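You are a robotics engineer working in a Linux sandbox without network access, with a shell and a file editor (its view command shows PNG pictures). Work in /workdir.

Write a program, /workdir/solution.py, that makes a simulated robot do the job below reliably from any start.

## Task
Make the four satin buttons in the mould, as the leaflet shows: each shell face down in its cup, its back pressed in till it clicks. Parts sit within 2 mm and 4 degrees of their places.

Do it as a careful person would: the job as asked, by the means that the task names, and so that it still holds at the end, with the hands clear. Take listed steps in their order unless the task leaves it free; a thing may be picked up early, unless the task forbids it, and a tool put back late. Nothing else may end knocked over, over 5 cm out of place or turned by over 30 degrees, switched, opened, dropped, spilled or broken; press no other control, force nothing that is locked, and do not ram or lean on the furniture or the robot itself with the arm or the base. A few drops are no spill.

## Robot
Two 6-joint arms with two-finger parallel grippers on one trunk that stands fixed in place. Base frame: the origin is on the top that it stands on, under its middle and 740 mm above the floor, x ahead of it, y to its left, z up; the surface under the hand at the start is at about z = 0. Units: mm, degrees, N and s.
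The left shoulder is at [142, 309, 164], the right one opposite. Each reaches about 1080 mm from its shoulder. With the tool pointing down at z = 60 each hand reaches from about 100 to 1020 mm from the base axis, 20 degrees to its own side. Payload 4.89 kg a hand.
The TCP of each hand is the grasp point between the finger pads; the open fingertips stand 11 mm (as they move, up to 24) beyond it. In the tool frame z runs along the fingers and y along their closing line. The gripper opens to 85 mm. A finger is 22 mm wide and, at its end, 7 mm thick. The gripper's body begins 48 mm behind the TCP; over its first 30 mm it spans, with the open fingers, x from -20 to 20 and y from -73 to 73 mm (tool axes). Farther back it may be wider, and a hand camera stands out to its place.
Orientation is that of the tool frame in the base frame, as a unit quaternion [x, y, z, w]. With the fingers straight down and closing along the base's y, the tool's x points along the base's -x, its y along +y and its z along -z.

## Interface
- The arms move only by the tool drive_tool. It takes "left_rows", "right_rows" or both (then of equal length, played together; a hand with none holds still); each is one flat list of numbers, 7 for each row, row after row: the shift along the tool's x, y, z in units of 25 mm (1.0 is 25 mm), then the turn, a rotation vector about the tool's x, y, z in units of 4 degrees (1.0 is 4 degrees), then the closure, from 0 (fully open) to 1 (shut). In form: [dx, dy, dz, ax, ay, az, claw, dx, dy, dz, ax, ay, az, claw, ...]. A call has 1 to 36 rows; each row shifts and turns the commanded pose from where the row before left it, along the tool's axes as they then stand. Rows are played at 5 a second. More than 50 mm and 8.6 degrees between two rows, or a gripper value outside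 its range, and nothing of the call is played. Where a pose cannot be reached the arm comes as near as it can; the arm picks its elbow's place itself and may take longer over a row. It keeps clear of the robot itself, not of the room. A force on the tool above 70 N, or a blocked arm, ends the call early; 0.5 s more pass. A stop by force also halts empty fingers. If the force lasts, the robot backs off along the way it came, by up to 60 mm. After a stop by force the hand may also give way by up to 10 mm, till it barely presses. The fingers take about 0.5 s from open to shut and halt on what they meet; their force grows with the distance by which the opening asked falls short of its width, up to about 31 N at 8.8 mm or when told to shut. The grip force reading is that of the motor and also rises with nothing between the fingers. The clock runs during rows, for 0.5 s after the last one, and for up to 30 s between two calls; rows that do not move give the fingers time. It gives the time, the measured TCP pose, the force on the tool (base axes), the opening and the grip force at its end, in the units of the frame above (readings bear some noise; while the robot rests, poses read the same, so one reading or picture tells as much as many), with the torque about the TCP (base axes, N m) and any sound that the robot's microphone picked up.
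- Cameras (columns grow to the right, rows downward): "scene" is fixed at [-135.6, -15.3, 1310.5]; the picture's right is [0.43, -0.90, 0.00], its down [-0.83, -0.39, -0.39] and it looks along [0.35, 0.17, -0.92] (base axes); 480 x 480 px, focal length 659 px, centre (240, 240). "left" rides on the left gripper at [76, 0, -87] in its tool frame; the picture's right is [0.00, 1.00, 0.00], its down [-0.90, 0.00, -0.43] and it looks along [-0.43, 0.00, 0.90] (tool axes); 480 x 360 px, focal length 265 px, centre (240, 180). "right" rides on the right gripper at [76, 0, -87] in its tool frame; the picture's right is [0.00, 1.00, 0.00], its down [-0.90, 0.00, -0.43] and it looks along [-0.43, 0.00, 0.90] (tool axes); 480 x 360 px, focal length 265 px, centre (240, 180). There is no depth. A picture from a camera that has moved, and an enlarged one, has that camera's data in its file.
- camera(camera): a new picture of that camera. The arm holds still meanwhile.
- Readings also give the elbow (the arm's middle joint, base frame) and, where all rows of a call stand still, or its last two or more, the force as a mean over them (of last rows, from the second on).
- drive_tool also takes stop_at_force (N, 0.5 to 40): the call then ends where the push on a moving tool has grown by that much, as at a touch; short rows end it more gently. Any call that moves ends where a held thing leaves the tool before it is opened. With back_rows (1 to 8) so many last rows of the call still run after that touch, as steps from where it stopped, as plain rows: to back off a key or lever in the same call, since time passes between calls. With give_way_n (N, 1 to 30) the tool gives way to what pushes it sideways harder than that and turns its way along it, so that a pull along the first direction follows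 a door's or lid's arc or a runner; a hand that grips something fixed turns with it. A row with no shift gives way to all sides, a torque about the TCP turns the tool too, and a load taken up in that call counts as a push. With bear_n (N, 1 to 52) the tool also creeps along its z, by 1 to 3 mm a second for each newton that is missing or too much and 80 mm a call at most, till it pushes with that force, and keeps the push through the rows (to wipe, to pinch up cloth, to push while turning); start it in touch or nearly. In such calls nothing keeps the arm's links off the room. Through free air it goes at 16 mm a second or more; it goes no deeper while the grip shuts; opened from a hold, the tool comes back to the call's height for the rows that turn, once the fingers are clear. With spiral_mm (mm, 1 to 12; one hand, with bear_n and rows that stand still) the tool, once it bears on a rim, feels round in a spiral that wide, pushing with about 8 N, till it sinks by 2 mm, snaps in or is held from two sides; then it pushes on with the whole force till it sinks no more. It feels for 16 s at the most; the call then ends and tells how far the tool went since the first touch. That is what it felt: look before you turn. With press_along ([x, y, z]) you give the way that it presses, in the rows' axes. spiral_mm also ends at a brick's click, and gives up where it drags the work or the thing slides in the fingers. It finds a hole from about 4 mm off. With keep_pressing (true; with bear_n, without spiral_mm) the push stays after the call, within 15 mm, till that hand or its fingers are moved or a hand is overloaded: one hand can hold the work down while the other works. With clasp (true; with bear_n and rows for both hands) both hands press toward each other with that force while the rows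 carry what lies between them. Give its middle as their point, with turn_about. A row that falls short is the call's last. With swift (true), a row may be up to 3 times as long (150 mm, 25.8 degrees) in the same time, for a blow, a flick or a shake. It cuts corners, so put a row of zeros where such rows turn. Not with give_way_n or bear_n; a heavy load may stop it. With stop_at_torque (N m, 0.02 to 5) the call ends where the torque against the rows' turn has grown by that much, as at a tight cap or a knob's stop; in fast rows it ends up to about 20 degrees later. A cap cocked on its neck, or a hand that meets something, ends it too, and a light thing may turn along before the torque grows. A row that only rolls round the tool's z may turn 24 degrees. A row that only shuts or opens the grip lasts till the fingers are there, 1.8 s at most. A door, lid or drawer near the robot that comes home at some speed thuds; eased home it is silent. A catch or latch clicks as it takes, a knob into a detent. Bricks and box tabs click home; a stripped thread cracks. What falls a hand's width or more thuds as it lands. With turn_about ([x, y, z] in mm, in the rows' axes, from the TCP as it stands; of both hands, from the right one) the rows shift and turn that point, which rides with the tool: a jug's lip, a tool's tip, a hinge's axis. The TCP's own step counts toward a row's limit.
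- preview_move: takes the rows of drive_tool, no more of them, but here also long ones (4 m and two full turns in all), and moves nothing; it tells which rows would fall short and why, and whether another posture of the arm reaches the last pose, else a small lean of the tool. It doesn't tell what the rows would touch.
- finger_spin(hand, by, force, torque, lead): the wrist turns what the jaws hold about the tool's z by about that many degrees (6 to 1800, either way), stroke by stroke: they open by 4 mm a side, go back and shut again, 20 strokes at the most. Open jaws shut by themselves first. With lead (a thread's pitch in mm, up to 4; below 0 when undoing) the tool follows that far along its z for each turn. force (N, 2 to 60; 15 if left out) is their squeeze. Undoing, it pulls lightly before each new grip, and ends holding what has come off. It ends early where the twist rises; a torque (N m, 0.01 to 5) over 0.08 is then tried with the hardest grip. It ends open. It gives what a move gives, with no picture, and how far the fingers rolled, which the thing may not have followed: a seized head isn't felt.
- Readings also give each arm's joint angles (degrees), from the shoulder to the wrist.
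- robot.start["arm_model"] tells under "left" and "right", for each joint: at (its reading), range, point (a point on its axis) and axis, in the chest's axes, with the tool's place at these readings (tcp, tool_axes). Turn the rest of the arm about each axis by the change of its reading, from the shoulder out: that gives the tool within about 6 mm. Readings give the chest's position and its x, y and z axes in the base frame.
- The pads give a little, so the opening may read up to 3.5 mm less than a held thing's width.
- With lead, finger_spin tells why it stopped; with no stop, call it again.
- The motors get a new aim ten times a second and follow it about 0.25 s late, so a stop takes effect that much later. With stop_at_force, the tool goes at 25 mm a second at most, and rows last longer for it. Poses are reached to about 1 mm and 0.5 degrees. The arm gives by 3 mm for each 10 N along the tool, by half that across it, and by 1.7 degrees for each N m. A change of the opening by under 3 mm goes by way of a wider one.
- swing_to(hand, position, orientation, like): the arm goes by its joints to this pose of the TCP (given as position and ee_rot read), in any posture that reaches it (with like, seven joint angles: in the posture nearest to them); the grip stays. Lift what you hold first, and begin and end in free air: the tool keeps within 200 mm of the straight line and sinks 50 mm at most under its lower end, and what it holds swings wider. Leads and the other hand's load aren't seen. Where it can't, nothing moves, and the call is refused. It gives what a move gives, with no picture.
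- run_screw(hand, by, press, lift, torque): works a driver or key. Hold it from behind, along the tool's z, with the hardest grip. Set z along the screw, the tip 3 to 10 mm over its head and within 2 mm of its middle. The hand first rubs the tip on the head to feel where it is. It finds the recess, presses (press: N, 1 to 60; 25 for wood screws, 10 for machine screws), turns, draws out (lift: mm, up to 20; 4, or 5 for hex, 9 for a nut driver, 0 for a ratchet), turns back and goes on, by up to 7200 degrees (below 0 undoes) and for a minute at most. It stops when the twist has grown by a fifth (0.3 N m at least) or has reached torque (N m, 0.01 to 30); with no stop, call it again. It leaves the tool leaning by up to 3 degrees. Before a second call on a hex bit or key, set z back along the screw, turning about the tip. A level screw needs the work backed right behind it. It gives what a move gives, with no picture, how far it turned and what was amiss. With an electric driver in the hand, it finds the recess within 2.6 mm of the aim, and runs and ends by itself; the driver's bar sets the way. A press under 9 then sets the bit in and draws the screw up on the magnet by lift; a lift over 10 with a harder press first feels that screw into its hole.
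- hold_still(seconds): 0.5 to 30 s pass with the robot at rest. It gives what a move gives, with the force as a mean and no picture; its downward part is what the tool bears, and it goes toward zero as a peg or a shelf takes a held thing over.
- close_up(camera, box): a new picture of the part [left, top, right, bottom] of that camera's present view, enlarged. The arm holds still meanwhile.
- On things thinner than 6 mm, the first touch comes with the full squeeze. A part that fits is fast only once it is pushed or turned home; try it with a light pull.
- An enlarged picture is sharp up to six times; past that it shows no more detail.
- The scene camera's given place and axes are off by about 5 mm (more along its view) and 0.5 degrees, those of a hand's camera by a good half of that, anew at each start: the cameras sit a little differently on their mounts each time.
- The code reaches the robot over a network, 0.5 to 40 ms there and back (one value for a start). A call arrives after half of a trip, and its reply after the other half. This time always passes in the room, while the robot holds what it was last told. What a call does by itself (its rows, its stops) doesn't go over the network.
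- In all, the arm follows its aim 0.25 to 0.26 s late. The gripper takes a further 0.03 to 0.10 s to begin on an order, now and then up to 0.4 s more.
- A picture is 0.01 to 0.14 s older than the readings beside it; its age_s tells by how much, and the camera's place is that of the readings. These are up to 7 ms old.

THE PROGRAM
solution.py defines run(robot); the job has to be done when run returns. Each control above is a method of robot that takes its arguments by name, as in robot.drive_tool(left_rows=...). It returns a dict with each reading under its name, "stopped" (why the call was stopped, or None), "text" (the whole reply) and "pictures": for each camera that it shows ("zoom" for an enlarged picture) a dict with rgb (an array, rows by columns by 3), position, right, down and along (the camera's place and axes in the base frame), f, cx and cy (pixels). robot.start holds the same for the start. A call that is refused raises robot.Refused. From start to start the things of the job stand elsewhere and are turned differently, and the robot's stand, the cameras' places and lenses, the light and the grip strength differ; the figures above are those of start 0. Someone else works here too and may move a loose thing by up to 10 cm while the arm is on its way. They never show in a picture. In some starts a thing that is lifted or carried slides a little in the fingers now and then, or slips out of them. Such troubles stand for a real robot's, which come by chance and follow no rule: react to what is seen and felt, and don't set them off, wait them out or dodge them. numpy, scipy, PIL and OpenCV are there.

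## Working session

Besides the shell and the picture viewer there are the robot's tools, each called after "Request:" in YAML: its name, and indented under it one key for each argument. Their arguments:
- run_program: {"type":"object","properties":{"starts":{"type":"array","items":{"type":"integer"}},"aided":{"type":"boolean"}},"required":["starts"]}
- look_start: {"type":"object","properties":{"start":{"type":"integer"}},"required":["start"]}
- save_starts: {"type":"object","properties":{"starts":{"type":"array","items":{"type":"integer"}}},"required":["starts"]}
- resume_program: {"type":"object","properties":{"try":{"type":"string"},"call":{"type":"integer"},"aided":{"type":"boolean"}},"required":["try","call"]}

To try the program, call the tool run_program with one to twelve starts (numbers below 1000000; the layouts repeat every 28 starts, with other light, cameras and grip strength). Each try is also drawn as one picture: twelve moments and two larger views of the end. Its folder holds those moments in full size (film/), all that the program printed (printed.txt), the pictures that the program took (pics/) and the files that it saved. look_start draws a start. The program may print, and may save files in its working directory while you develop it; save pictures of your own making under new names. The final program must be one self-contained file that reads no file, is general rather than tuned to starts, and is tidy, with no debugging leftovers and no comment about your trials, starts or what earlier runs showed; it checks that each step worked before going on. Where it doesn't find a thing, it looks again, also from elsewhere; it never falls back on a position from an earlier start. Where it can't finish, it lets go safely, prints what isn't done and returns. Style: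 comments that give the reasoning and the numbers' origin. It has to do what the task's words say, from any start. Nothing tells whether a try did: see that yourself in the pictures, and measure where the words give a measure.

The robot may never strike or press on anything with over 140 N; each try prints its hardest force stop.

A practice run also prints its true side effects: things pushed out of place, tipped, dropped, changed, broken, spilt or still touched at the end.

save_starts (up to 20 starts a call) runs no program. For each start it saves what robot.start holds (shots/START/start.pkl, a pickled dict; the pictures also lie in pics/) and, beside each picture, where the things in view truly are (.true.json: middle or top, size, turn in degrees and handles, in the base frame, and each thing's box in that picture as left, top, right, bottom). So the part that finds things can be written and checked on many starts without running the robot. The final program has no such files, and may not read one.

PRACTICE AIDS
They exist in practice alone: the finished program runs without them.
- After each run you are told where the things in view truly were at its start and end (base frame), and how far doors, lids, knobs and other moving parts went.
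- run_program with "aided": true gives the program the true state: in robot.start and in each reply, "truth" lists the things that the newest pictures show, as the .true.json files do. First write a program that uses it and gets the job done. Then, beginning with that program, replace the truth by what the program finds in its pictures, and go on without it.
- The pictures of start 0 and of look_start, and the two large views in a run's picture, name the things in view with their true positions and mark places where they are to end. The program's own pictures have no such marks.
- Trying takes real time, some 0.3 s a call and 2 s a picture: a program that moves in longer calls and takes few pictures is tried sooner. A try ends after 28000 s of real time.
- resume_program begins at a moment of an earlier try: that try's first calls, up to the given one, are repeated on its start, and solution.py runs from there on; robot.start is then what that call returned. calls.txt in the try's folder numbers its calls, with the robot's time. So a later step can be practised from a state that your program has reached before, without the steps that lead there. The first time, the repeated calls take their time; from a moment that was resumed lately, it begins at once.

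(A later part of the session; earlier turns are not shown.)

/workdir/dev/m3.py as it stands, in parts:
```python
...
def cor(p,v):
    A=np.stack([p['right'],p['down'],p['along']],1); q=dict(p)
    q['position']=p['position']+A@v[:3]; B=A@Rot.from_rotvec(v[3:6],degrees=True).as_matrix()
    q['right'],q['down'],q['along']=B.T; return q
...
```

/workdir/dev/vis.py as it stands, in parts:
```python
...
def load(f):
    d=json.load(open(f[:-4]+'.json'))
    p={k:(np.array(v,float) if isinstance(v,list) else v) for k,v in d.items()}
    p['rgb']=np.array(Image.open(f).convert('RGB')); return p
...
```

```bash
cd /workdir; mkdir -p src; cat > src/a_head.py <<'E'
"""Make four satin-covered buttons in the mould, in the order of the leaflet:
two large shells, two small shells, two large backs, two small backs.

Units are mm, degrees and N, in the base frame. A pose is (x, y, z, yaw) of a
hand that points straight down. At yaw 0 it closes along y and its camera is on
the robot's side.
"""

from dataclasses import dataclass, field

import cv2
import numpy as np
from scipy import ndimage, optimize
from scipy.spatial.transform import Rotation


# --- The things of the job ---------------------------------------------------
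# Heights were felt with the fingertips, profiles measured in close-up pictures.

BOARD_TOP = 16.0
CUP_FLOOR = 18.0
CUP_RIM = 24.0
SHELL_HEIGHT = 11.0
SHELL_LEDGE = 7.0       # a back's disc lies on this ledge inside the shell
BACK_HEIGHT = 14.0
SHANK_RADIUS = 6.0
MOULD_HALF_SIZE = (135.0, 33.0)     # the board with the tabs that screw it down


@dataclass(frozen=True)
class Kind:
    """A round thing, as rings (radius, height over its foot) about its axis."""
    name: str
    radius: float
    outline: tuple          # the rings that make its silhouette
    inner: tuple = ()       # rings that show inside the silhouette
    width: float = 0.0      # where the fingers take it
    tip_height: float = 0.0     # of the fingertips over its foot, when they do
    seat: float = 0.0       # height of its foot once it is in the mould


def shell_kind(name, radius):
    # It stands only 5 mm proud of its cup. Fingertips 4 mm over its foot hold
    # it well, and it hangs 4 mm deep in the cup when they reach the cup's rim.
    outline = ((radius, 3.0), (radius, 9.8), (radius - 1.0, SHELL_HEIGHT))
    pan = ((radius - 5.2, SHELL_LEDGE),)
    return Kind(name, radius, outline, pan, 2 * radius, 4.0, CUP_FLOOR)


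def back_kind(name, radius):
    # Taken by the shank, with the fingertips just clear of the 4 mm disc.
    outline = ((radius, 0.6), (radius, 3.2), (SHANK_RADIUS - 0.3, BACK_HEIGHT - 1.0))
    return Kind(name, radius, outline, (), 2 * SHANK_RADIUS, 5.5, CUP_FLOOR + SHELL_LEDGE)


def cup_kind(name, radius):
    return Kind(name, radius, ((radius, 1.0), (radius, 7.2)))


LARGE_SHELL, SMALL_SHELL = shell_kind("large shell", 19.0), shell_kind("small shell", 14.5)
LARGE_BACK, SMALL_BACK = back_kind("large back", 16.5), back_kind("small back", 12.0)
LARGE_CUP, SMALL_CUP = cup_kind("large cup", 24.5), cup_kind("small cup", 20.0)
SHELL_FOR = {LARGE_CUP: LARGE_SHELL, SMALL_CUP: SMALL_SHELL}
BACK_FOR = {LARGE_CUP: LARGE_BACK, SMALL_CUP: SMALL_BACK}
SHELLS, BACKS = tuple(SHELL_FOR.values()), tuple(BACK_FOR.values())


@dataclass(eq=False)
class Thing:
    kind: Kind
    foot: np.ndarray        # middle of its underside
    holds: list = field(default_factory=list)   # for a cup: the kinds now in it


class Stuck(Exception):
    """A step that could not be done."""


def unit(degrees):
    angle = np.radians(degrees)
    return np.stack([np.cos(angle), np.sin(angle)], -1)


def bearing(vector):
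    return np.degrees(np.arctan2(vector[..., 1], vector[..., 0]))


def distance(a, b):
    """Distance as seen from above."""
    return float(np.hypot(a[0] - b[0], a[1] - b[1]))


E
cat > src/b_view.py <<'E'
# --- Measuring in pictures ---------------------------------------------------

class View:
    """A picture and its camera, corrected by the error of the camera's mount
    (a shift in mm and a turn in degrees, both in the camera's axes)."""

    def __init__(self, picture, mount=np.zeros(6)):
        self.picture = picture
        axes = np.column_stack([picture["right"], picture["down"], picture["along"]])
        self.origin = np.asarray(picture["position"]) + axes @ mount[:3]
        self.axes = axes @ Rotation.from_rotvec(mount[3:], degrees=True).as_matrix()
        self.centre = np.array([picture["cx"], picture["cy"]])
        self.size = np.array(picture["rgb"].shape[1::-1])

    def pixels(self, points):
        local = (points - self.origin) @ self.axes
        return self.centre + self.picture["f"] * local[..., :2] / np.maximum(local[..., 2:], 1.0)

    def on_plane(self, pixels, z):
        rays = ((pixels - self.centre) / self.picture["f"]) @ self.axes[:, :2].T + self.axes[:, 2]
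        return self.origin + rays * (z - self.origin[2]) / rays[..., 2:]

    def mm_per_pixel(self, point):
        return float(np.linalg.norm(point - self.origin)) / self.picture["f"]

    def shows(self, points):
        pixels = self.pixels(points)
        return np.all((pixels > 1) & (pixels < self.size - 1), axis=-1)

    def colours(self, blur):
        """Log colours as (lightness, red - green, blue - green). In log terms
        a shadow or the exposure changes the first of them alone."""
        rgb = cv2.GaussianBlur(self.picture["rgb"].astype(np.float32), (0, 0), blur)
        red, green, blue = np.moveaxis(np.log(rgb + 10.0), -1, 0)
        return np.dstack([(red + green + blue) / 3, red - green, blue - green])

    def sample(self, image, points):
        # Pixel (0, 0) covers the square from 0 to 1, hence the half.
        pixels = (self.pixels(points) - 0.5).astype(np.float32)
        grid = pixels.reshape(-1, pixels.shape[-2], 2)
        values = cv2.remap(image, grid, None, cv2.INTER_LINEAR, borderMode=cv2.BORDER_REPLICATE)
        return values.reshape(points.shape[:-1] + (-1,))


SPOKES = np.pad(unit(np.arange(0.0, 360.0, 5.0)), ((0, 0), (0, 1)))
UP = np.array([0.0, 0.0, 1.0])


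def edge_points(view, kind, foot):
    """Where a thing's edges lie, from its foot, and their outward directions."""
    radii, heights = np.array(kind.outline).T
    # Along each spoke the silhouette belongs to the ring that looks farthest out.
    reach = (SPOKES @ (foot - view.origin))[:, None] + radii
    ring = np.argmax(reach / (view.origin[2] - foot[2] - heights), axis=1)
    points = [SPOKES * radii[ring, None] + UP * heights[ring, None]]
    points += [SPOKES * radius + UP * height for radius, height in kind.inner]
    return np.vstack(points), np.tile(SPOKES, (len(points), 1))


def edge_strength(view, colours, points, outward, half_step):
    """Colour change across the points. Hue counts more than lightness, so that
    a thing's edge wins over that of its shadow."""
    change = (view.sample(colours, points + half_step * outward)
              - view.sample(colours, points - half_step * outward))
    return np.linalg.norm(change * np.float32([1.0, 3.0, 3.0]), axis=-1)


def fit(view, kind, guess, search, hidden=None):
    """Find a thing of known shape and height within `search` mm of a guess.

    Returns its foot, and the share of its edge points at which the picture
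    bears it out. `hidden` tells which points the fingers cover.
    """
    pixel = view.mm_per_pixel(guess)
    colours = view.colours(max(0.6, 0.15 / pixel))
    points, outward = edge_points(view, kind, guess)
    seen = view.shows(guess + points)
    if hidden is not None:
        seen &= ~hidden(guess + points)
    if seen.sum() < 8:
        return guess, 0.0
    points, outward = points[seen], outward[seen]

    # Roughly: the shift at which most points meet an edge, however strong.
    half_step = max(0.45, pixel)
    steps = np.arange(-search, search + 0.01, half_step)
    shifts = np.stack(np.meshgrid(steps, steps, [0.0]), -1).reshape(-1, 3)
    strength = edge_strength(view, colours, guess + shifts[:, None] + points, outward, half_step)
    foot = guess + shifts[np.argmax(np.mean(strength / (strength + 0.2), axis=1))]

    # Finely: least squares on the sharpest change along each spoke.
    half_step = max(0.2, 0.7 * pixel)
    offsets = np.linspace(-3, 3, 25) * half_step
    for _ in range(2):
        lines = foot + points + offsets[:, None, None] * outward
        strength = edge_strength(view, colours, lines, outward, half_step)
        misses, sharp = offsets[strength.argmax(axis=0)], strength.max(axis=0) > 0.06
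        shift = np.zeros(2)
        for _ in range(8):
            rest = (misses - outward[:, :2] @ shift) / half_step
            weighted = outward[:, :2].T * sharp / (1 + rest ** 2) ** 2
            shift = np.linalg.solve(weighted @ outward[:, :2] + 0.05 * np.eye(2), weighted @ misses)
        foot = foot + np.append(shift, 0.0)
    return foot, float(np.mean(sharp & (np.abs(rest) < 1.5)))


E
cat > src/d_plan.py <<'E'
# --- Keeping clear -----------------------------------------------------------

TRAVEL_Z = 76.0     # a carried part then passes 7 mm or more over a finished button
HIGH_Z = 400.0      # over all that stands on the tables; the leaflets reach 300
WRIST_RANGE = 168.0     # the last joint stops at 175 degrees
SIDE = {"left": 1.0, "right": -1.0}


def fingertips(opening):
    """How far the fingertips stand beyond the TCP; felt on the table."""
    return float(np.interp(opening, [0, 13, 30, 38, 47, 60, 85],
                           [23.9, 24.3, 23.7, 22.8, 21.5, 19.0, 10.9]))


def closure_for(opening):
    """The closure that gives this opening; read off the gripper."""
    return float(np.interp(opening, [0, 13.3, 21.3, 29.9, 38.2, 47.2, 60.2, 85],
                           [1.0, 0.85, 0.75, 0.65, 0.55, 0.45, 0.3, 0.0]))


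def tool_axes(yaw):
    cos, sin = unit(yaw)
    return np.array([[-cos, -sin, 0.0], [-sin, cos, 0.0], [0.0, 0.0, -1.0]])


def to_segment(points, a, b):
    a, line = np.asarray(a, float), np.subtract(b, a)
    share = np.clip((points - a) @ line / (line @ line), 0, 1)
    return np.linalg.norm(points - a - share[..., None] * line, axis=-1)


def to_box(points, middle, heading, half_size):
    along = unit(heading)
    local = points - middle
    local = np.stack([local[..., :2] @ along, local[..., :2] @ [-along[1], along[0]], local[..., 2]], -1)
    outside = np.abs(local) - half_size
    return np.linalg.norm(np.maximum(outside, 0), axis=-1) + np.minimum(outside.max(axis=-1), 0)


class Arm:
    """An arm as a chain of balls, with its lengths taken from the arm model."""

    def __init__(self, name, model, chest):
        base, shoulder, _, elbow, wrist_1, wrist_2, wrist_3 = np.array(model["point"]) + chest
        across = np.array(model["axis"][1])

        def in_plane(line):
            return float(np.linalg.norm(line - (line @ across) * across))

        self.side, self.base = SIDE[name], base
        self.shoulder_out = abs((shoulder - base) @ across)
        self.forearm_out = abs((wrist_1 - base) @ across)
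        self.hand_out = abs((wrist_3 - base) @ across)
        self.upper, self.fore = in_plane(elbow - shoulder), in_plane(wrist_1 - elbow)
        self.hand_ahead = distance(wrist_3, wrist_2)
        self.wrist_height = wrist_2[2] - chest[2] - model["tcp"][2]

    def heading(self, places):
        """Where the arm points when its hand is at these places."""
        line = places[..., :2] - self.base[:2]
        reach = np.maximum(np.linalg.norm(line, axis=-1), self.hand_out)
        return bearing(line) + self.side * np.degrees(np.arcsin(self.hand_out / reach))

    def balls(self, poses, opening):
        """Middles and radii of the balls at each pose, and whether it is in reach."""
        heading = self.heading(poses)
        ahead = np.pad(unit(heading), ((0, 0), (0, 1)))
        inward = np.pad(unit(heading - 90 * self.side), ((0, 0), (0, 1)))
        wrist_3 = poses[:, :3] + self.wrist_height * UP
        wrist_2 = wrist_3 - self.hand_ahead * ahead
        wrist_1 = wrist_2 - (self.hand_out - self.forearm_out) * inward
        root = self.base + self.forearm_out * inward
        out, rise = np.sum((wrist_1 - root) * ahead, axis=1), wrist_1[:, 2] - root[:, 2]
        span = np.hypot(out, rise)
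        fold = (self.upper ** 2 + span ** 2 - self.fore ** 2) / (2 * self.upper * span)
        lift = np.arctan2(rise, out) + np.arccos(np.clip(fold, -1, 1))
        elbow = root + self.upper * (np.cos(lift)[:, None] * ahead + np.sin(lift)[:, None] * UP)
        # At its limit of 164 degrees the elbow leaves a span of 120 mm.
        in_reach = ((out > 0) & (span > 135) & (span < self.upper + self.fore - 15)
                    & (np.abs(poses[:, 3] - heading) < WRIST_RANGE))

        # The links' and housings' radii are measured in pictures of the robot.
        links = [(wrist_1, elbow, 45, 6), (wrist_1 - 20 * inward, wrist_2, 44, 4),
                 (wrist_2 - 20 * ahead, wrist_3, 44, 3), (wrist_3 + 20 * UP, poses[:, :3] + 95 * UP, 44, 4)]
        middles = [a + share * (b - a) for a, b, _, count in links for share in np.linspace(0, 1, count)]
        radii = [radius for _, _, radius, count in links for _ in range(count)]

        # Camera, knuckles, pads and fingertips, as x, y, z in the tool frame and radius.
        half, tip = opening / 2, fingertips(opening)
        gripper = [(76, 0, -95, 28), (50, 0, -115, 25)]
        for y in (-1, 1):
            gripper += [(0, y * 52, -65, 23), (0, y * (half + 20), -32, 20), (0, y * (half + 7), tip - 24, 13),
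                        (-6, y * (half + 4), tip - 6, 6), (6, y * (half + 4), tip - 6, 6)]
        x_axis = np.pad(-unit(poses[:, 3]), ((0, 0), (0, 1)))
        y_axis = np.pad(unit(poses[:, 3] + 90), ((0, 0), (0, 1)))
        middles += [poses[:, :3] + x * x_axis + y * y_axis - z * UP for x, y, z, _ in gripper]
        radii += [ball[3] for ball in gripper]
        return np.stack(middles, 1), np.array(radii, float), in_reach


@dataclass
class Leaflet:
    """An A3 card that leans back from its front edge onto a stand."""
    front: np.ndarray       # middle of the front edge
    heading: float          # direction in which it leans
    HALF_WIDTH, DEPTH, TOP_BACK, HEIGHT = 210.0, 195.0, 135.0, 267.0

    def gap(self, points):
        line = points[..., :2] - self.front
        back, aside = line @ unit(self.heading), np.abs(line @ unit(self.heading + 90)) - self.HALF_WIDTH
        slope = np.arctan2(self.HEIGHT, self.TOP_BACK)
        before = points[..., 2] * np.cos(slope) - back * np.sin(slope)
        around = np.maximum.reduce([before, back - self.DEPTH, points[..., 2] - self.HEIGHT])
        both = (around > 0) & (aside > 0)
        return np.where(both, np.hypot(around, aside), np.maximum(around, aside))


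class Table:
    """What stands where, and which ways are clear."""

    def __init__(self, arms):
        self.arms = arms
        self.leaflet = None
        self.cups = []
        self.parts = []

    def mould(self):
        """The middle of the mould and the direction of its row of cups."""
        first, last = self.cups[0].foot, self.cups[-1].foot
        return (first + last)[:2] / 2, float(bearing(first - last))

    def clearance(self, arm, poses, opening, but=None):
        """Room to spare at each pose, beyond a margin: 10 mm from the leaflet,
        which tips easily, 5 mm from the robot and 2 mm from the low things."""
        points, radii, in_reach = arm.balls(poses, opening)
        # The mast between the arms: its foot, its bracket and its leaning pole.
        robot = [to_segment(points, (0, 0, 0), (0, 0, 45)) - 48,
                 to_box(points, (-5, 0, 90), 0, (87, 27, 12)),
                 to_segment(points, (6, 0, 100), (-190, 0, 800)) - 18]
        robot += [to_segment(points, other.base * (1, 1, 0), other.base + 15 * UP) - 68
                  for other in self.arms.values()]
        gaps = [gap - 5 for gap in robot]
        if self.leaflet:
            gaps.append(self.leaflet.gap(points) - 10)
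        if self.cups:
            middle, heading = self.mould()
            gaps.append(to_box(points, (*middle, 0), heading, (*MOULD_HALF_SIZE, BOARD_TOP)) - 2)
        for part in self.parts:
            if part is not but:
                aside = np.linalg.norm(points[..., :2] - part.foot[:2], axis=-1) - part.kind.radius
                gaps.append(np.maximum(aside, points[..., 2] - part.foot[2] - BACK_HEIGHT) - 2)
        return np.where(in_reach, (np.minimum.reduce(gaps) - radii).min(axis=1), -np.inf)

    def way_clearance(self, arm, poses, opening, but=None):
        legs = [np.linspace(a, b, 2 + int(np.abs(b - a).max() / 12)) for a, b in zip(poses, poses[1:])]
        return float(self.clearance(arm, np.vstack(legs), opening, but).min())

    def route(self, arm, start, goal, opening):
        """Waypoints to the goal: straight on if that is clear, else round by
        the nearest place from which it is, and turning the hand there."""
        ends = self.clearance(arm, np.array([start, goal]), opening).min()
        enough = min(ends, 8.0) - 2.0
        if self.way_clearance(arm, [start, goal], opening) >= enough:
            return [goal]
        places = [start[:2], goal[:2]] + [(x, y) for x in range(150, 401, 50) for y in range(-200, 501, 50)]
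        height = max(start[2], goal[2])
        for place in sorted(places, key=lambda place: distance(place, start) + distance(place, goal)):
            way = [np.array([*place, height, start[3]]), np.array([*place, height, goal[3]]), goal]
            if self.way_clearance(arm, [start] + way, opening) >= enough:
                return way
        return None


E
cat src/a_head.py src/b_view.py src/d_plan.py > dev/core.py; cd dev; python3 - <<'E'
from core import *
import pickle
st=pickle.load(open('../shots/6/start.pkl','rb'))
arms={n:Arm(n,st['arm_model'][n],np.array(st['chest position'])) for n in SIDE}
for n,a in arms.items():
    print(vars(a))
    p=np.array([[*st[n+'_position'],0.]])
    m,r,ok=a.balls(p,85); print(a.heading(p),st[n+'_joint angles'],m[0,5],st[n+'_elbow'],ok)
T=Table(arms)
res=pickle.load(open('../runs/010_start6/reach.pkl','rb'))
pts=list(dict.fromkeys(k[0] for k in res))
for P in pts:
    print(P,' '.join(('%4.0f'%max(-99,T.way_clearance(arms['right'],[np.array([*P,100.,y]),np.array([*P,27.,y])],52)))+('+' if 'every' in res[P,y] else '.' if 'row 3' not in res[P,y] else ',') for y in range(-90,240,30)))
E
```

```text
{'side': 1.0, 'base': array([ 60.1, 420. , 164. ]), 'shoulder_out': np.float64(138.01134), 'forearm_out': np.float64(6.977940000000036), 'hand_out': np.float64(133.95648), 'upper': 425.0022487760912, 'fore': 391.9424190907429, 'hand_ahead': 99.9562404254982, 'wrist_height': np.float64(242.0)}
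[26.04983474] [-26.0, -22.6, 0.0, 123.2, 100.6, 90.0, -26.0] [-83.39009971 342.09367538 556.44974071] [-84.3, 340.3, 556.7] [ True]
{'side': -1.0, 'base': array([  60.1, -420. ,  164. ]), 'shoulder_out': np.float64(137.97073000000003), 'forearm_out': np.float64(7.010480000000024), 'hand_out': np.float64(133.96978000000001), 'upper': 425.00128545984234, 'fore': 391.95343906244557, 'hand_ahead': 100.08761162101928, 'wrist_height': np.float64(242.00000000000006)}
[26.85581355] [26.9, 18.8, 0.0, 70.8, 89.6, 90.0, 26.8] [ 179.18982454 -351.8397243   566.30216253] [179.0, -351.4, 566.0] [ True]
(40, 156)  -99+    0+    0+    0+    0+    0+    0+    0+    0+    0+    0+
(58, 151)   10+   10+   10+   10+   10+   10+   10+   10+   10+   10+   10+
(71, 211)   32+   45+   58+   58+   58+   58+   58+   58+   58+   58+   58+
(96, 285)  -32,  -32,    1.   -6,   -5,   13.   23+   23+   13.   -6,   -5,
(83, 144)   25+   25+   25+   25+   25+   22+   13+   25+   25+   25+   25+
(90, 68)   -3+  -13+  -32+  -20+  -13+  -13+  -11+  -13+  -32+  -20+   -3+
(95, -15)  -38.  -25+  -25+  -27.  -27+  -38.  -38.  -25+  -25+  -25+  -27+
(86, -51)  -18.  -18+  -27.  -24+  -38.  -30.  -18.  -18+  -18+  -24+  -38.
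(103, -31)  -24.  -20+  -20+  -20+  -33+  -38.  -24.  -20+  -20+  -20+  -33+
(163, 323)    4.  -29,  -31,   -0.   -3,   -4,   14.   24+   24+   16.   -3,
(150, 310)   -5.  -33,  -25,   10.   -5,   -1,   20+   25+   25+   11.   -5,
(204, 459)    4,    4,    9,  -23,  -23,    8,    4,    4,   22+   32+   32,
(207, 400)    1,   16.  -18,  -27,   -1+    6,    1,   16.   31+   31+   27+
(60, 100)    3+    3+   -1+   -7+    0+  -12+  -13+   -6+   -1+   -7+    0+
(30, 100)  -99.  -18.  -18.  -18.  -18.  -18,  -18.  -18.  -18.  -18.  -18.
(20, 220)  -99+   43+   43+   43+   43+   43+   43+   43+   43+   43+   43+
(60, 280)  -99,  -18,    2,   -8,    2,   23+   23+   23+    2,   -8,    2.
(70, 0)  -45,  -33,  -29.  -51,  -29.  -33,  -45,  -33,  -29.  -29+  -29.
(50, -80)  -13+  -33,  -20,  -27.  -23.  -13.    8+    2+  -20+  -27.  -23.
(20, -120)   -7+    1+   19+    5+    8+   27+   46+   39+   19+    5+    8+
(140, -250)  -99,  -99,  -99,  -99,  -99,  -99,  -99,  -99,  -99,  -99,  -99,
(160, 520)  -99,  -99,  -99,  -99,  -99,  -99,  -99,  -99,  -99,  -99,  -99,
```

```bash
cd /workdir; ls; ls src dev; wc -l src/* dev/*.py; cat src/a_head.py src/b_view.py
```

```text
dev
pics
runs
shots
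solution.py
src
start0
view
dev:
core.py
e1.py
e2.py
e3.py
e4.py
e5.py
e6.py
lib0.py
lib1.py
m1.py
m2.py
m3.py
ov.py
sheet.py
vis.py

src:
a_head.py
b_view.py
d_plan.py
   92 src/a_head.py
  106 src/b_view.py
  173 src/d_plan.py
  371 dev/core.py
   23 dev/e1.py
   26 dev/e2.py
   28 dev/e3.py
   18 dev/e4.py
   47 dev/e5.py
   33 dev/e6.py
   41 dev/lib0.py
   65 dev/lib1.py
   36 dev/m1.py
   51 dev/m2.py
   40 dev/m3.py
   16 dev/ov.py
   22 dev/sheet.py
   30 dev/vis.py
 1218 total
"""Make four satin-covered buttons in the mould, in the order of the leaflet:
two large shells, two small shells, two large backs, two small backs.

Units are mm, degrees and N, in the base frame. A pose is (x, y, z, yaw) of a
hand that points straight down. At yaw 0 it closes along y and its camera is on
the robot's side.
"""

from dataclasses import dataclass, field

import cv2
import numpy as np
from scipy import ndimage, optimize
from scipy.spatial.transform import Rotation


# --- The things of the job ---------------------------------------------------
# Heights were felt with the fingertips, profiles measured in close-up pictures.

BOARD_TOP = 16.0
CUP_FLOOR = 18.0
CUP_RIM = 24.0
SHELL_HEIGHT = 11.0
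SHELL_LEDGE = 7.0       # a back's disc lies on this ledge inside the shell
BACK_HEIGHT = 14.0
SHANK_RADIUS = 6.0
MOULD_HALF_SIZE = (135.0, 33.0)     # the board with the tabs that screw it down


@dataclass(frozen=True)
class Kind:
    """A round thing, as rings (radius, height over its foot) about its axis."""
    name: str
    radius: float
    outline: tuple          # the rings that make its silhouette
    inner: tuple = ()       # rings that show inside the silhouette
    width: float = 0.0      # where the fingers take it
    tip_height: float = 0.0     # of the fingertips over its foot, when they do
    seat: float = 0.0       # height of its foot once it is in the mould


def shell_kind(name, radius):
    # It stands only 5 mm proud of its cup. Fingertips 4 mm over its foot hold
    # it well, and it hangs 4 mm deep in the cup when they reach the cup's rim.
    outline = ((radius, 3.0), (radius, 9.8), (radius - 1.0, SHELL_HEIGHT))
    pan = ((radius - 5.2, SHELL_LEDGE),)
    return Kind(name, radius, outline, pan, 2 * radius, 4.0, CUP_FLOOR)


def back_kind(name, radius):
    # Taken by the shank, with the fingertips just clear of the 4 mm disc.
    outline = ((radius, 0.6), (radius, 3.2), (SHANK_RADIUS - 0.3, BACK_HEIGHT - 1.0))
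    return Kind(name, radius, outline, (), 2 * SHANK_RADIUS, 5.5, CUP_FLOOR + SHELL_LEDGE)


def cup_kind(name, radius):
    return Kind(name, radius, ((radius, 1.0), (radius, 7.2)))


LARGE_SHELL, SMALL_SHELL = shell_kind("large shell", 19.0), shell_kind("small shell", 14.5)
LARGE_BACK, SMALL_BACK = back_kind("large back", 16.5), back_kind("small back", 12.0)
LARGE_CUP, SMALL_CUP = cup_kind("large cup", 24.5), cup_kind("small cup", 20.0)
SHELL_FOR = {LARGE_CUP: LARGE_SHELL, SMALL_CUP: SMALL_SHELL}
BACK_FOR = {LARGE_CUP: LARGE_BACK, SMALL_CUP: SMALL_BACK}
SHELLS, BACKS = tuple(SHELL_FOR.values()), tuple(BACK_FOR.values())


@dataclass(eq=False)
class Thing:
    kind: Kind
    foot: np.ndarray        # middle of its underside
    holds: list = field(default_factory=list)   # for a cup: the kinds now in it


class Stuck(Exception):
    """A step that could not be done."""


def unit(degrees):
    angle = np.radians(degrees)
    return np.stack([np.cos(angle), np.sin(angle)], -1)


def bearing(vector):
    return np.degrees(np.arctan2(vector[..., 1], vector[..., 0]))


def distance(a, b):
    """Distance as seen from above."""
    return float(np.hypot(a[0] - b[0], a[1] - b[1]))


# --- Measuring in pictures ---------------------------------------------------

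class View:
    """A picture and its camera, corrected by the error of the camera's mount
    (a shift in mm and a turn in degrees, both in the camera's axes)."""

    def __init__(self, picture, mount=np.zeros(6)):
        self.picture = picture
        axes = np.column_stack([picture["right"], picture["down"], picture["along"]])
        self.origin = np.asarray(picture["position"]) + axes @ mount[:3]
        self.axes = axes @ Rotation.from_rotvec(mount[3:], degrees=True).as_matrix()
        self.centre = np.array([picture["cx"], picture["cy"]])
        self.size = np.array(picture["rgb"].shape[1::-1])

    def pixels(self, points):
        local = (points - self.origin) @ self.axes
        return self.centre + self.picture["f"] * local[..., :2] / np.maximum(local[..., 2:], 1.0)

    def on_plane(self, pixels, z):
        rays = ((pixels - self.centre) / self.picture["f"]) @ self.axes[:, :2].T + self.axes[:, 2]
        return self.origin + rays * (z - self.origin[2]) / rays[..., 2:]

    def mm_per_pixel(self, point):
        return float(np.linalg.norm(point - self.origin)) / self.picture["f"]

    def shows(self, points):
        pixels = self.pixels(points)
        return np.all((pixels > 1) & (pixels < self.size - 1), axis=-1)

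    def colours(self, blur):
        """Log colours as (lightness, red - green, blue - green). In log terms
        a shadow or the exposure changes the first of them alone."""
        rgb = cv2.GaussianBlur(self.picture["rgb"].astype(np.float32), (0, 0), blur)
        red, green, blue = np.moveaxis(np.log(rgb + 10.0), -1, 0)
        return np.dstack([(red + green + blue) / 3, red - green, blue - green])

    def sample(self, image, points):
        # Pixel (0, 0) covers the square from 0 to 1, hence the half.
        pixels = (self.pixels(points) - 0.5).astype(np.float32)
        grid = pixels.reshape(-1, pixels.shape[-2], 2)
        values = cv2.remap(image, grid, None, cv2.INTER_LINEAR, borderMode=cv2.BORDER_REPLICATE)
        return values.reshape(points.shape[:-1] + (-1,))


SPOKES = np.pad(unit(np.arange(0.0, 360.0, 5.0)), ((0, 0), (0, 1)))
UP = np.array([0.0, 0.0, 1.0])


def edge_points(view, kind, foot):
    """Where a thing's edges lie, from its foot, and their outward directions."""
    radii, heights = np.array(kind.outline).T
    # Along each spoke the silhouette belongs to the ring that looks farthest out.
    reach = (SPOKES @ (foot - view.origin))[:, None] + radii
    ring = np.argmax(reach / (view.origin[2] - foot[2] - heights), axis=1)
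    points = [SPOKES * radii[ring, None] + UP * heights[ring, None]]
    points += [SPOKES * radius + UP * height for radius, height in kind.inner]
    return np.vstack(points), np.tile(SPOKES, (len(points), 1))


def edge_strength(view, colours, points, outward, half_step):
    """Colour change across the points. Hue counts more than lightness, so that
    a thing's edge wins over that of its shadow."""
    change = (view.sample(colours, points + half_step * outward)
              - view.sample(colours, points - half_step * outward))
    return np.linalg.norm(change * np.float32([1.0, 3.0, 3.0]), axis=-1)


def fit(view, kind, guess, search, hidden=None):
    """Find a thing of known shape and height within `search` mm of a guess.

    Returns its foot, and the share of its edge points at which the picture
    bears it out. `hidden` tells which points the fingers cover.
    """
    pixel = view.mm_per_pixel(guess)
    colours = view.colours(max(0.6, 0.15 / pixel))
    points, outward = edge_points(view, kind, guess)
    seen = view.shows(guess + points)
    if hidden is not None:
        seen &= ~hidden(guess + points)
    if seen.sum() < 8:
        return guess, 0.0
    points, outward = points[seen], outward[seen]

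    # Roughly: the shift at which most points meet an edge, however strong.
    half_step = max(0.45, pixel)
    steps = np.arange(-search, search + 0.01, half_step)
    shifts = np.stack(np.meshgrid(steps, steps, [0.0]), -1).reshape(-1, 3)
    strength = edge_strength(view, colours, guess + shifts[:, None] + points, outward, half_step)
    foot = guess + shifts[np.argmax(np.mean(strength / (strength + 0.2), axis=1))]

    # Finely: least squares on the sharpest change along each spoke.
    half_step = max(0.2, 0.7 * pixel)
    offsets = np.linspace(-3, 3, 25) * half_step
    for _ in range(2):
        lines = foot + points + offsets[:, None, None] * outward
        strength = edge_strength(view, colours, lines, outward, half_step)
        misses, sharp = offsets[strength.argmax(axis=0)], strength.max(axis=0) > 0.06
        shift = np.zeros(2)
        for _ in range(8):
            rest = (misses - outward[:, :2] @ shift) / half_step
            weighted = outward[:, :2].T * sharp / (1 + rest ** 2) ** 2
            shift = np.linalg.solve(weighted @ outward[:, :2] + 0.05 * np.eye(2), weighted @ misses)
        foot = foot + np.append(shift, 0.0)
    return foot, float(np.mean(sharp & (np.abs(rest) < 1.5)))
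```

```bash
cd /workdir; cat src/d_plan.py; cat dev/lib1.py; cat dev/vis.py; cat dev/sheet.py
```

```text
# --- Keeping clear -----------------------------------------------------------

TRAVEL_Z = 76.0     # a carried part then passes 7 mm or more over a finished button
HIGH_Z = 400.0      # over all that stands on the tables; the leaflets reach 300
WRIST_RANGE = 168.0     # the last joint stops at 175 degrees
SIDE = {"left": 1.0, "right": -1.0}


def fingertips(opening):
    """How far the fingertips stand beyond the TCP; felt on the table."""
    return float(np.interp(opening, [0, 13, 30, 38, 47, 60, 85],
                           [23.9, 24.3, 23.7, 22.8, 21.5, 19.0, 10.9]))


def closure_for(opening):
    """The closure that gives this opening; read off the gripper."""
    return float(np.interp(opening, [0, 13.3, 21.3, 29.9, 38.2, 47.2, 60.2, 85],
                           [1.0, 0.85, 0.75, 0.65, 0.55, 0.45, 0.3, 0.0]))


def tool_axes(yaw):
    cos, sin = unit(yaw)
    return np.array([[-cos, -sin, 0.0], [-sin, cos, 0.0], [0.0, 0.0, -1.0]])


def to_segment(points, a, b):
    a, line = np.asarray(a, float), np.subtract(b, a)
    share = np.clip((points - a) @ line / (line @ line), 0, 1)
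    return np.linalg.norm(points - a - share[..., None] * line, axis=-1)


def to_box(points, middle, heading, half_size):
    along = unit(heading)
    local = points - middle
    local = np.stack([local[..., :2] @ along, local[..., :2] @ [-along[1], along[0]], local[..., 2]], -1)
    outside = np.abs(local) - half_size
    return np.linalg.norm(np.maximum(outside, 0), axis=-1) + np.minimum(outside.max(axis=-1), 0)


class Arm:
    """An arm as a chain of balls, with its lengths taken from the arm model."""

    def __init__(self, name, model, chest):
        base, shoulder, _, elbow, wrist_1, wrist_2, wrist_3 = np.array(model["point"]) + chest
        across = np.array(model["axis"][1])

        def in_plane(line):
            return float(np.linalg.norm(line - (line @ across) * across))

        self.side, self.base = SIDE[name], base
        self.shoulder_out = abs((shoulder - base) @ across)
        self.forearm_out = abs((wrist_1 - base) @ across)
        self.hand_out = abs((wrist_3 - base) @ across)
        self.upper, self.fore = in_plane(elbow - shoulder), in_plane(wrist_1 - elbow)
        self.hand_ahead = distance(wrist_3, wrist_2)
        self.wrist_height = wrist_2[2] - chest[2] - model["tcp"][2]

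    def heading(self, places):
        """Where the arm points when its hand is at these places."""
        line = places[..., :2] - self.base[:2]
        reach = np.maximum(np.linalg.norm(line, axis=-1), self.hand_out)
        return bearing(line) + self.side * np.degrees(np.arcsin(self.hand_out / reach))

    def balls(self, poses, opening):
        """Middles and radii of the balls at each pose, and whether it is in reach."""
        heading = self.heading(poses)
        ahead = np.pad(unit(heading), ((0, 0), (0, 1)))
        inward = np.pad(unit(heading - 90 * self.side), ((0, 0), (0, 1)))
        wrist_3 = poses[:, :3] + self.wrist_height * UP
        wrist_2 = wrist_3 - self.hand_ahead * ahead
        wrist_1 = wrist_2 - (self.hand_out - self.forearm_out) * inward
        root = self.base + self.forearm_out * inward
        out, rise = np.sum((wrist_1 - root) * ahead, axis=1), wrist_1[:, 2] - root[:, 2]
        span = np.hypot(out, rise)
        fold = (self.upper ** 2 + span ** 2 - self.fore ** 2) / (2 * self.upper * span)
        lift = np.arctan2(rise, out) + np.arccos(np.clip(fold, -1, 1))
        elbow = root + self.upper * (np.cos(lift)[:, None] * ahead + np.sin(lift)[:, None] * UP)
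        # At its limit of 164 degrees the elbow leaves a span of 120 mm.
        in_reach = ((out > 0) & (span > 135) & (span < self.upper + self.fore - 15)
                    & (np.abs(poses[:, 3] - heading) < WRIST_RANGE))

        # The links' and housings' radii are measured in pictures of the robot.
        links = [(wrist_1, elbow, 45, 6), (wrist_1 - 20 * inward, wrist_2, 44, 4),
                 (wrist_2 - 20 * ahead, wrist_3, 44, 3), (wrist_3 + 20 * UP, poses[:, :3] + 95 * UP, 44, 4)]
        middles = [a + share * (b - a) for a, b, _, count in links for share in np.linspace(0, 1, count)]
        radii = [radius for _, _, radius, count in links for _ in range(count)]

        # Camera, knuckles, pads and fingertips, as x, y, z in the tool frame and radius.
        half, tip = opening / 2, fingertips(opening)
        gripper = [(76, 0, -95, 28), (50, 0, -115, 25)]
        for y in (-1, 1):
            gripper += [(0, y * 52, -65, 23), (0, y * (half + 20), -32, 20), (0, y * (half + 7), tip - 24, 13),
                        (-6, y * (half + 4), tip - 6, 6), (6, y * (half + 4), tip - 6, 6)]
        x_axis = np.pad(-unit(poses[:, 3]), ((0, 0), (0, 1)))
        y_axis = np.pad(unit(poses[:, 3] + 90), ((0, 0), (0, 1)))
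        middles += [poses[:, :3] + x * x_axis + y * y_axis - z * UP for x, y, z, _ in gripper]
        radii += [ball[3] for ball in gripper]
        return np.stack(middles, 1), np.array(radii, float), in_reach


@dataclass
class Leaflet:
    """An A3 card that leans back from its front edge onto a stand."""
    front: np.ndarray       # middle of the front edge
    heading: float          # direction in which it leans
    HALF_WIDTH, DEPTH, TOP_BACK, HEIGHT = 210.0, 195.0, 135.0, 267.0

    def gap(self, points):
        line = points[..., :2] - self.front
        back, aside = line @ unit(self.heading), np.abs(line @ unit(self.heading + 90)) - self.HALF_WIDTH
        slope = np.arctan2(self.HEIGHT, self.TOP_BACK)
        before = points[..., 2] * np.cos(slope) - back * np.sin(slope)
        around = np.maximum.reduce([before, back - self.DEPTH, points[..., 2] - self.HEIGHT])
        both = (around > 0) & (aside > 0)
        return np.where(both, np.hypot(around, aside), np.maximum(around, aside))


class Table:
    """What stands where, and which ways are clear."""

    def __init__(self, arms):
        self.arms = arms
        self.leaflet = None
        self.cups = []
        self.parts = []

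    def mould(self):
        """The middle of the mould and the direction of its row of cups."""
        first, last = self.cups[0].foot, self.cups[-1].foot
        return (first + last)[:2] / 2, float(bearing(first - last))

    def clearance(self, arm, poses, opening, but=None):
        """Room to spare at each pose, beyond a margin: 10 mm from the leaflet,
        which tips easily, 5 mm from the robot and 2 mm from the low things."""
        points, radii, in_reach = arm.balls(poses, opening)
        # The mast between the arms: its foot, its bracket and its leaning pole.
        robot = [to_segment(points, (0, 0, 0), (0, 0, 45)) - 48,
                 to_box(points, (-5, 0, 90), 0, (87, 27, 12)),
                 to_segment(points, (6, 0, 100), (-190, 0, 800)) - 18]
        robot += [to_segment(points, other.base * (1, 1, 0), other.base + 15 * UP) - 68
                  for other in self.arms.values()]
        gaps = [gap - 5 for gap in robot]
        if self.leaflet:
            gaps.append(self.leaflet.gap(points) - 10)
        if self.cups:
            middle, heading = self.mould()
            gaps.append(to_box(points, (*middle, 0), heading, (*MOULD_HALF_SIZE, BOARD_TOP)) - 2)
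        for part in self.parts:
            if part is not but:
                aside = np.linalg.norm(points[..., :2] - part.foot[:2], axis=-1) - part.kind.radius
                gaps.append(np.maximum(aside, points[..., 2] - part.foot[2] - BACK_HEIGHT) - 2)
        return np.where(in_reach, (np.minimum.reduce(gaps) - radii).min(axis=1), -np.inf)

    def way_clearance(self, arm, poses, opening, but=None):
        legs = [np.linspace(a, b, 2 + int(np.abs(b - a).max() / 12)) for a, b in zip(poses, poses[1:])]
        return float(self.clearance(arm, np.vstack(legs), opening, but).min())

    def route(self, arm, start, goal, opening):
        """Waypoints to the goal: straight on if that is clear, else round by
        the nearest place from which it is, and turning the hand there."""
        ends = self.clearance(arm, np.array([start, goal]), opening).min()
        enough = min(ends, 8.0) - 2.0
        if self.way_clearance(arm, [start, goal], opening) >= enough:
            return [goal]
        places = [start[:2], goal[:2]] + [(x, y) for x in range(150, 401, 50) for y in range(-200, 501, 50)]
        height = max(start[2], goal[2])
        for place in sorted(places, key=lambda place: distance(place, start) + distance(place, goal)):
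            way = [np.array([*place, height, start[3]]), np.array([*place, height, goal[3]]), goal]
            if self.way_clearance(arm, [start] + way, opening) >= enough:
                return way
        return None


import numpy as np, time
from scipy.spatial.transform import Rotation as Rot
def downR(yaw, tilt=0):
    return Rot.from_euler('z',yaw,degrees=True).as_matrix()@np.diag([-1.,1,-1])@Rot.from_euler('y',tilt,degrees=True).as_matrix()
class B:
    def __init__(s,robot):
        s.r=robot; s.last=robot.start; s.claw={'left':0.,'right':0.}
        s.cmd={h:s.pose(h) for h in s.claw}
    def pose(s,h):
        return np.array(s.last[h+'_position'],float), Rot.from_quat(s.last[h+'_ee_rot']).as_matrix()
    def rows(s,h,p1,R1,step=45,astep=8,claw=None):
        p0,R0=s.cmd[h]
        p1=np.array(p1,float)
        rv=Rot.from_matrix(R0.T@R1).as_rotvec()
        n=max(1,int(np.ceil(np.linalg.norm(p1-p0)/step)),int(np.ceil(np.degrees(np.linalg.norm(rv))/astep)))
        out=[];R=R0
        c=s.claw[h] if claw is None else claw
        for i in range(n):
            out.append(list(R.T@(p1-p0)/n/25)+list(np.degrees(rv)/n/4)+[c])
            R=R@Rot.from_rotvec(rv/n).as_matrix()
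        return out
    def drive(s,h,rows,**k):
        for i in range(0,len(rows),36):
            s.last=s.r.drive_tool(**{h+'_rows':[float(v) for r in rows[i:i+36] for v in r]},**k)
            s.claw[h]=rows[i:i+36][-1][6]
            p,R=s.cmd[h]
            for r in rows[i:i+36]:
                p=p+R@np.array(r[:3])*25; R=R@Rot.from_rotvec(np.array(r[3:6])*4,degrees=True).as_matrix()
            s.cmd[h]=(p,R)
            if s.last['stopped'] or 'bear_n' in k:
                s.cmd[h]=(np.array([p[0],p[1],s.pose(h)[0][2]]),R); break
        return s.last
    def extra(s):
        return [l for l in s.last['text'].split('\n') if not l.startswith(('left','right','chest','time_s'))]
    def go(s,h,p,R=None,step=45,claw=None,**k):
        if R is None: R=s.cmd[h][1]
        r=s.drive(h,s.rows(h,p,R,step=step,claw=claw),**k)
        pm,Rm=s.pose(h)
        print('go',h,np.round(p,1),'err',np.round(pm-p,1),np.round(Rot.from_matrix(Rm@R.T).as_rotvec(degrees=True),1),'at',pm,'F',r[h+'_wrist_force'],'w',r[h+'_grip_width'],r[h+'_grasp_force'],'t',r['time_s'],[e[:90] for e in s.extra()])
        return r
    def fine(s,h,p,tol=0.45,n=6):
        p=np.array(p,float)
        for i in range(n):
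            e=p-s.pose(h)[0]
            if np.linalg.norm(e[:2])<tol and abs(e[2])<1.0: break
            s.go(h,s.cmd[h][0]+e*(1 if i==0 else .6))
    def grip(s,h,c,n=1):
        r=s.drive(h,[[0]*6+[c]]*n)
        print('grip',c,r[h+'_position'],'F',r[h+'_wrist_force'],'w',r[h+'_grip_width'],r[h+'_grasp_force'],'t',r['time_s'],s.extra())
        return r
    def cam(s,h):
        s.pic=s.r.camera(camera=h)['pictures'][h]; return s.pic
    def zoom(s,h,P,mm=35):
        p,R=s.pose(h)
        pic=dict(position=p+R@np.array([76,0,-87.]),right=R@np.array([0,1.,0]),down=R@np.array([-.9027,0,-.4302]),along=R@np.array([-.4302,0,.9027]),f=264.9,cx=240,cy=180)
        u,v=proj(pic,P); z=(np.array(P)-pic['position'])@pic['along']; k=max(30,mm*264.9/z)
        u=np.clip(u,k*4/3,480-k*4/3); v=np.clip(v,k,360-k)
        return s.r.close_up(camera=h,box=[int(u-k*4/3),int(v-k),int(u+k*4/3),int(v+k)])['pictures']['zoom']
def proj(pic,P):
    d=np.array(P,float)-pic['position']
    z=d@pic['along']
    return np.stack([pic['cx']+pic['f']*(d@pic['right'])/z, pic['cy']+pic['f']*(d@pic['down'])/z],-1)
def back(pic,u,v,z):
    d=np.array(pic['along'])+np.array(pic['right'])*(u-pic['cx'])/pic['f']+np.array(pic['down'])*(v-pic['cy'])/pic['f']
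    return pic['position']+d*(z-pic['position'][2])/d[2]
import numpy as np, json, glob, cv2
from PIL import Image
def load(f):
    d=json.load(open(f[:-4]+'.json'))
    p={k:(np.array(v,float) if isinstance(v,list) else v) for k,v in d.items()}
    p['rgb']=np.array(Image.open(f).convert('RGB')); return p
def L(run,i):
    return load(glob.glob(f'/workdir/runs/{run}*/pics/{i:03d}_*.png')[0])
def proj(pic,P):
    d=np.array(P,float)-pic['position']
    z=d@pic['along']
    return np.stack([pic['cx']+pic['f']*(d@pic['right'])/z, pic['cy']+pic['f']*(d@pic['down'])/z],-1)
def back(pic,u,v,z):
    d=np.array(pic['along'])+np.array(pic['right'])*(u-pic['cx'])/pic['f']+np.array(pic['down'])*(v-pic['cy'])/pic['f']
    return pic['position']+d*(z-pic['position'][2])/d[2]
def circ(c,r,z,n=90):
    a=np.linspace(0,2*np.pi,n,endpoint=False)
    return np.stack([c[0]+r*np.cos(a),c[1]+r*np.sin(a),np.full(n,z)],-1)
def samp(pic,P):
    uv=proj(pic,P).astype(np.float32)-0.5
    return cv2.remap(pic['rgb'].astype(np.float32),uv[...,0],uv[...,1],cv2.INTER_LINEAR)
def polar(pic,c,z,rs,n=90):
    a=np.linspace(0,2*np.pi,n,endpoint=False)[:,None]
    P=np.stack([c[0]+rs*np.cos(a),c[1]+rs*np.sin(a),np.full((n,len(rs)),z)],-1)
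    return samp(pic,P)
def draw(pic,circles,s=2):
    im=cv2.resize(pic['rgb'],None,fx=s,fy=s,interpolation=cv2.INTER_CUBIC)
    for c,r,z,col in circles:
        for u,v in proj(pic,circ(c,r,z,60)): cv2.circle(im,(int(u*s*16),int(v*s*16)),16,col,-1,cv2.LINE_AA,4)
    return im
import sys,glob,os
from PIL import Image, ImageDraw
def sheet(fs,out,cols=3,w=480,h=None):
    ims=[Image.open(f).convert('RGB') for f in fs]
    ims=[i.resize((w,int(i.height*w/i.width))) if i.width!=w else i for i in ims]
    h=h or max(i.height for i in ims)
    rows=(len(ims)+cols-1)//cols
    im=Image.new('RGB',(w*cols,h*rows))
    for k,(f,i) in enumerate(zip(fs,ims)):
        ImageDraw.Draw(i).text((3,3),os.path.basename(f),fill='yellow')
        im.paste(i,((k%cols)*w,(k//cols)*h))
    im.save(out)
if __name__=='__main__':
    run=sys.argv[1]; a=sys.argv[2]; cols=int(sys.argv[3]) if len(sys.argv)>3 else 3; w=int(sys.argv[4]) if len(sys.argv)>4 else 480
    d=glob.glob(f'runs/{run}*')[0]
    fs=sorted(glob.glob(d+'/pics/*.png'))
    ids=[]
    for t in a.split(','):
        if '-' in t: x,y=t.split('-'); ids+=list(range(int(x),int(y)+1))
        else: ids.append(int(t))
    fs=[f for i in ids for f in fs if int(os.path.basename(f).split('_')[0])==i]
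    sheet(fs,'view/s.png',cols,w)
```

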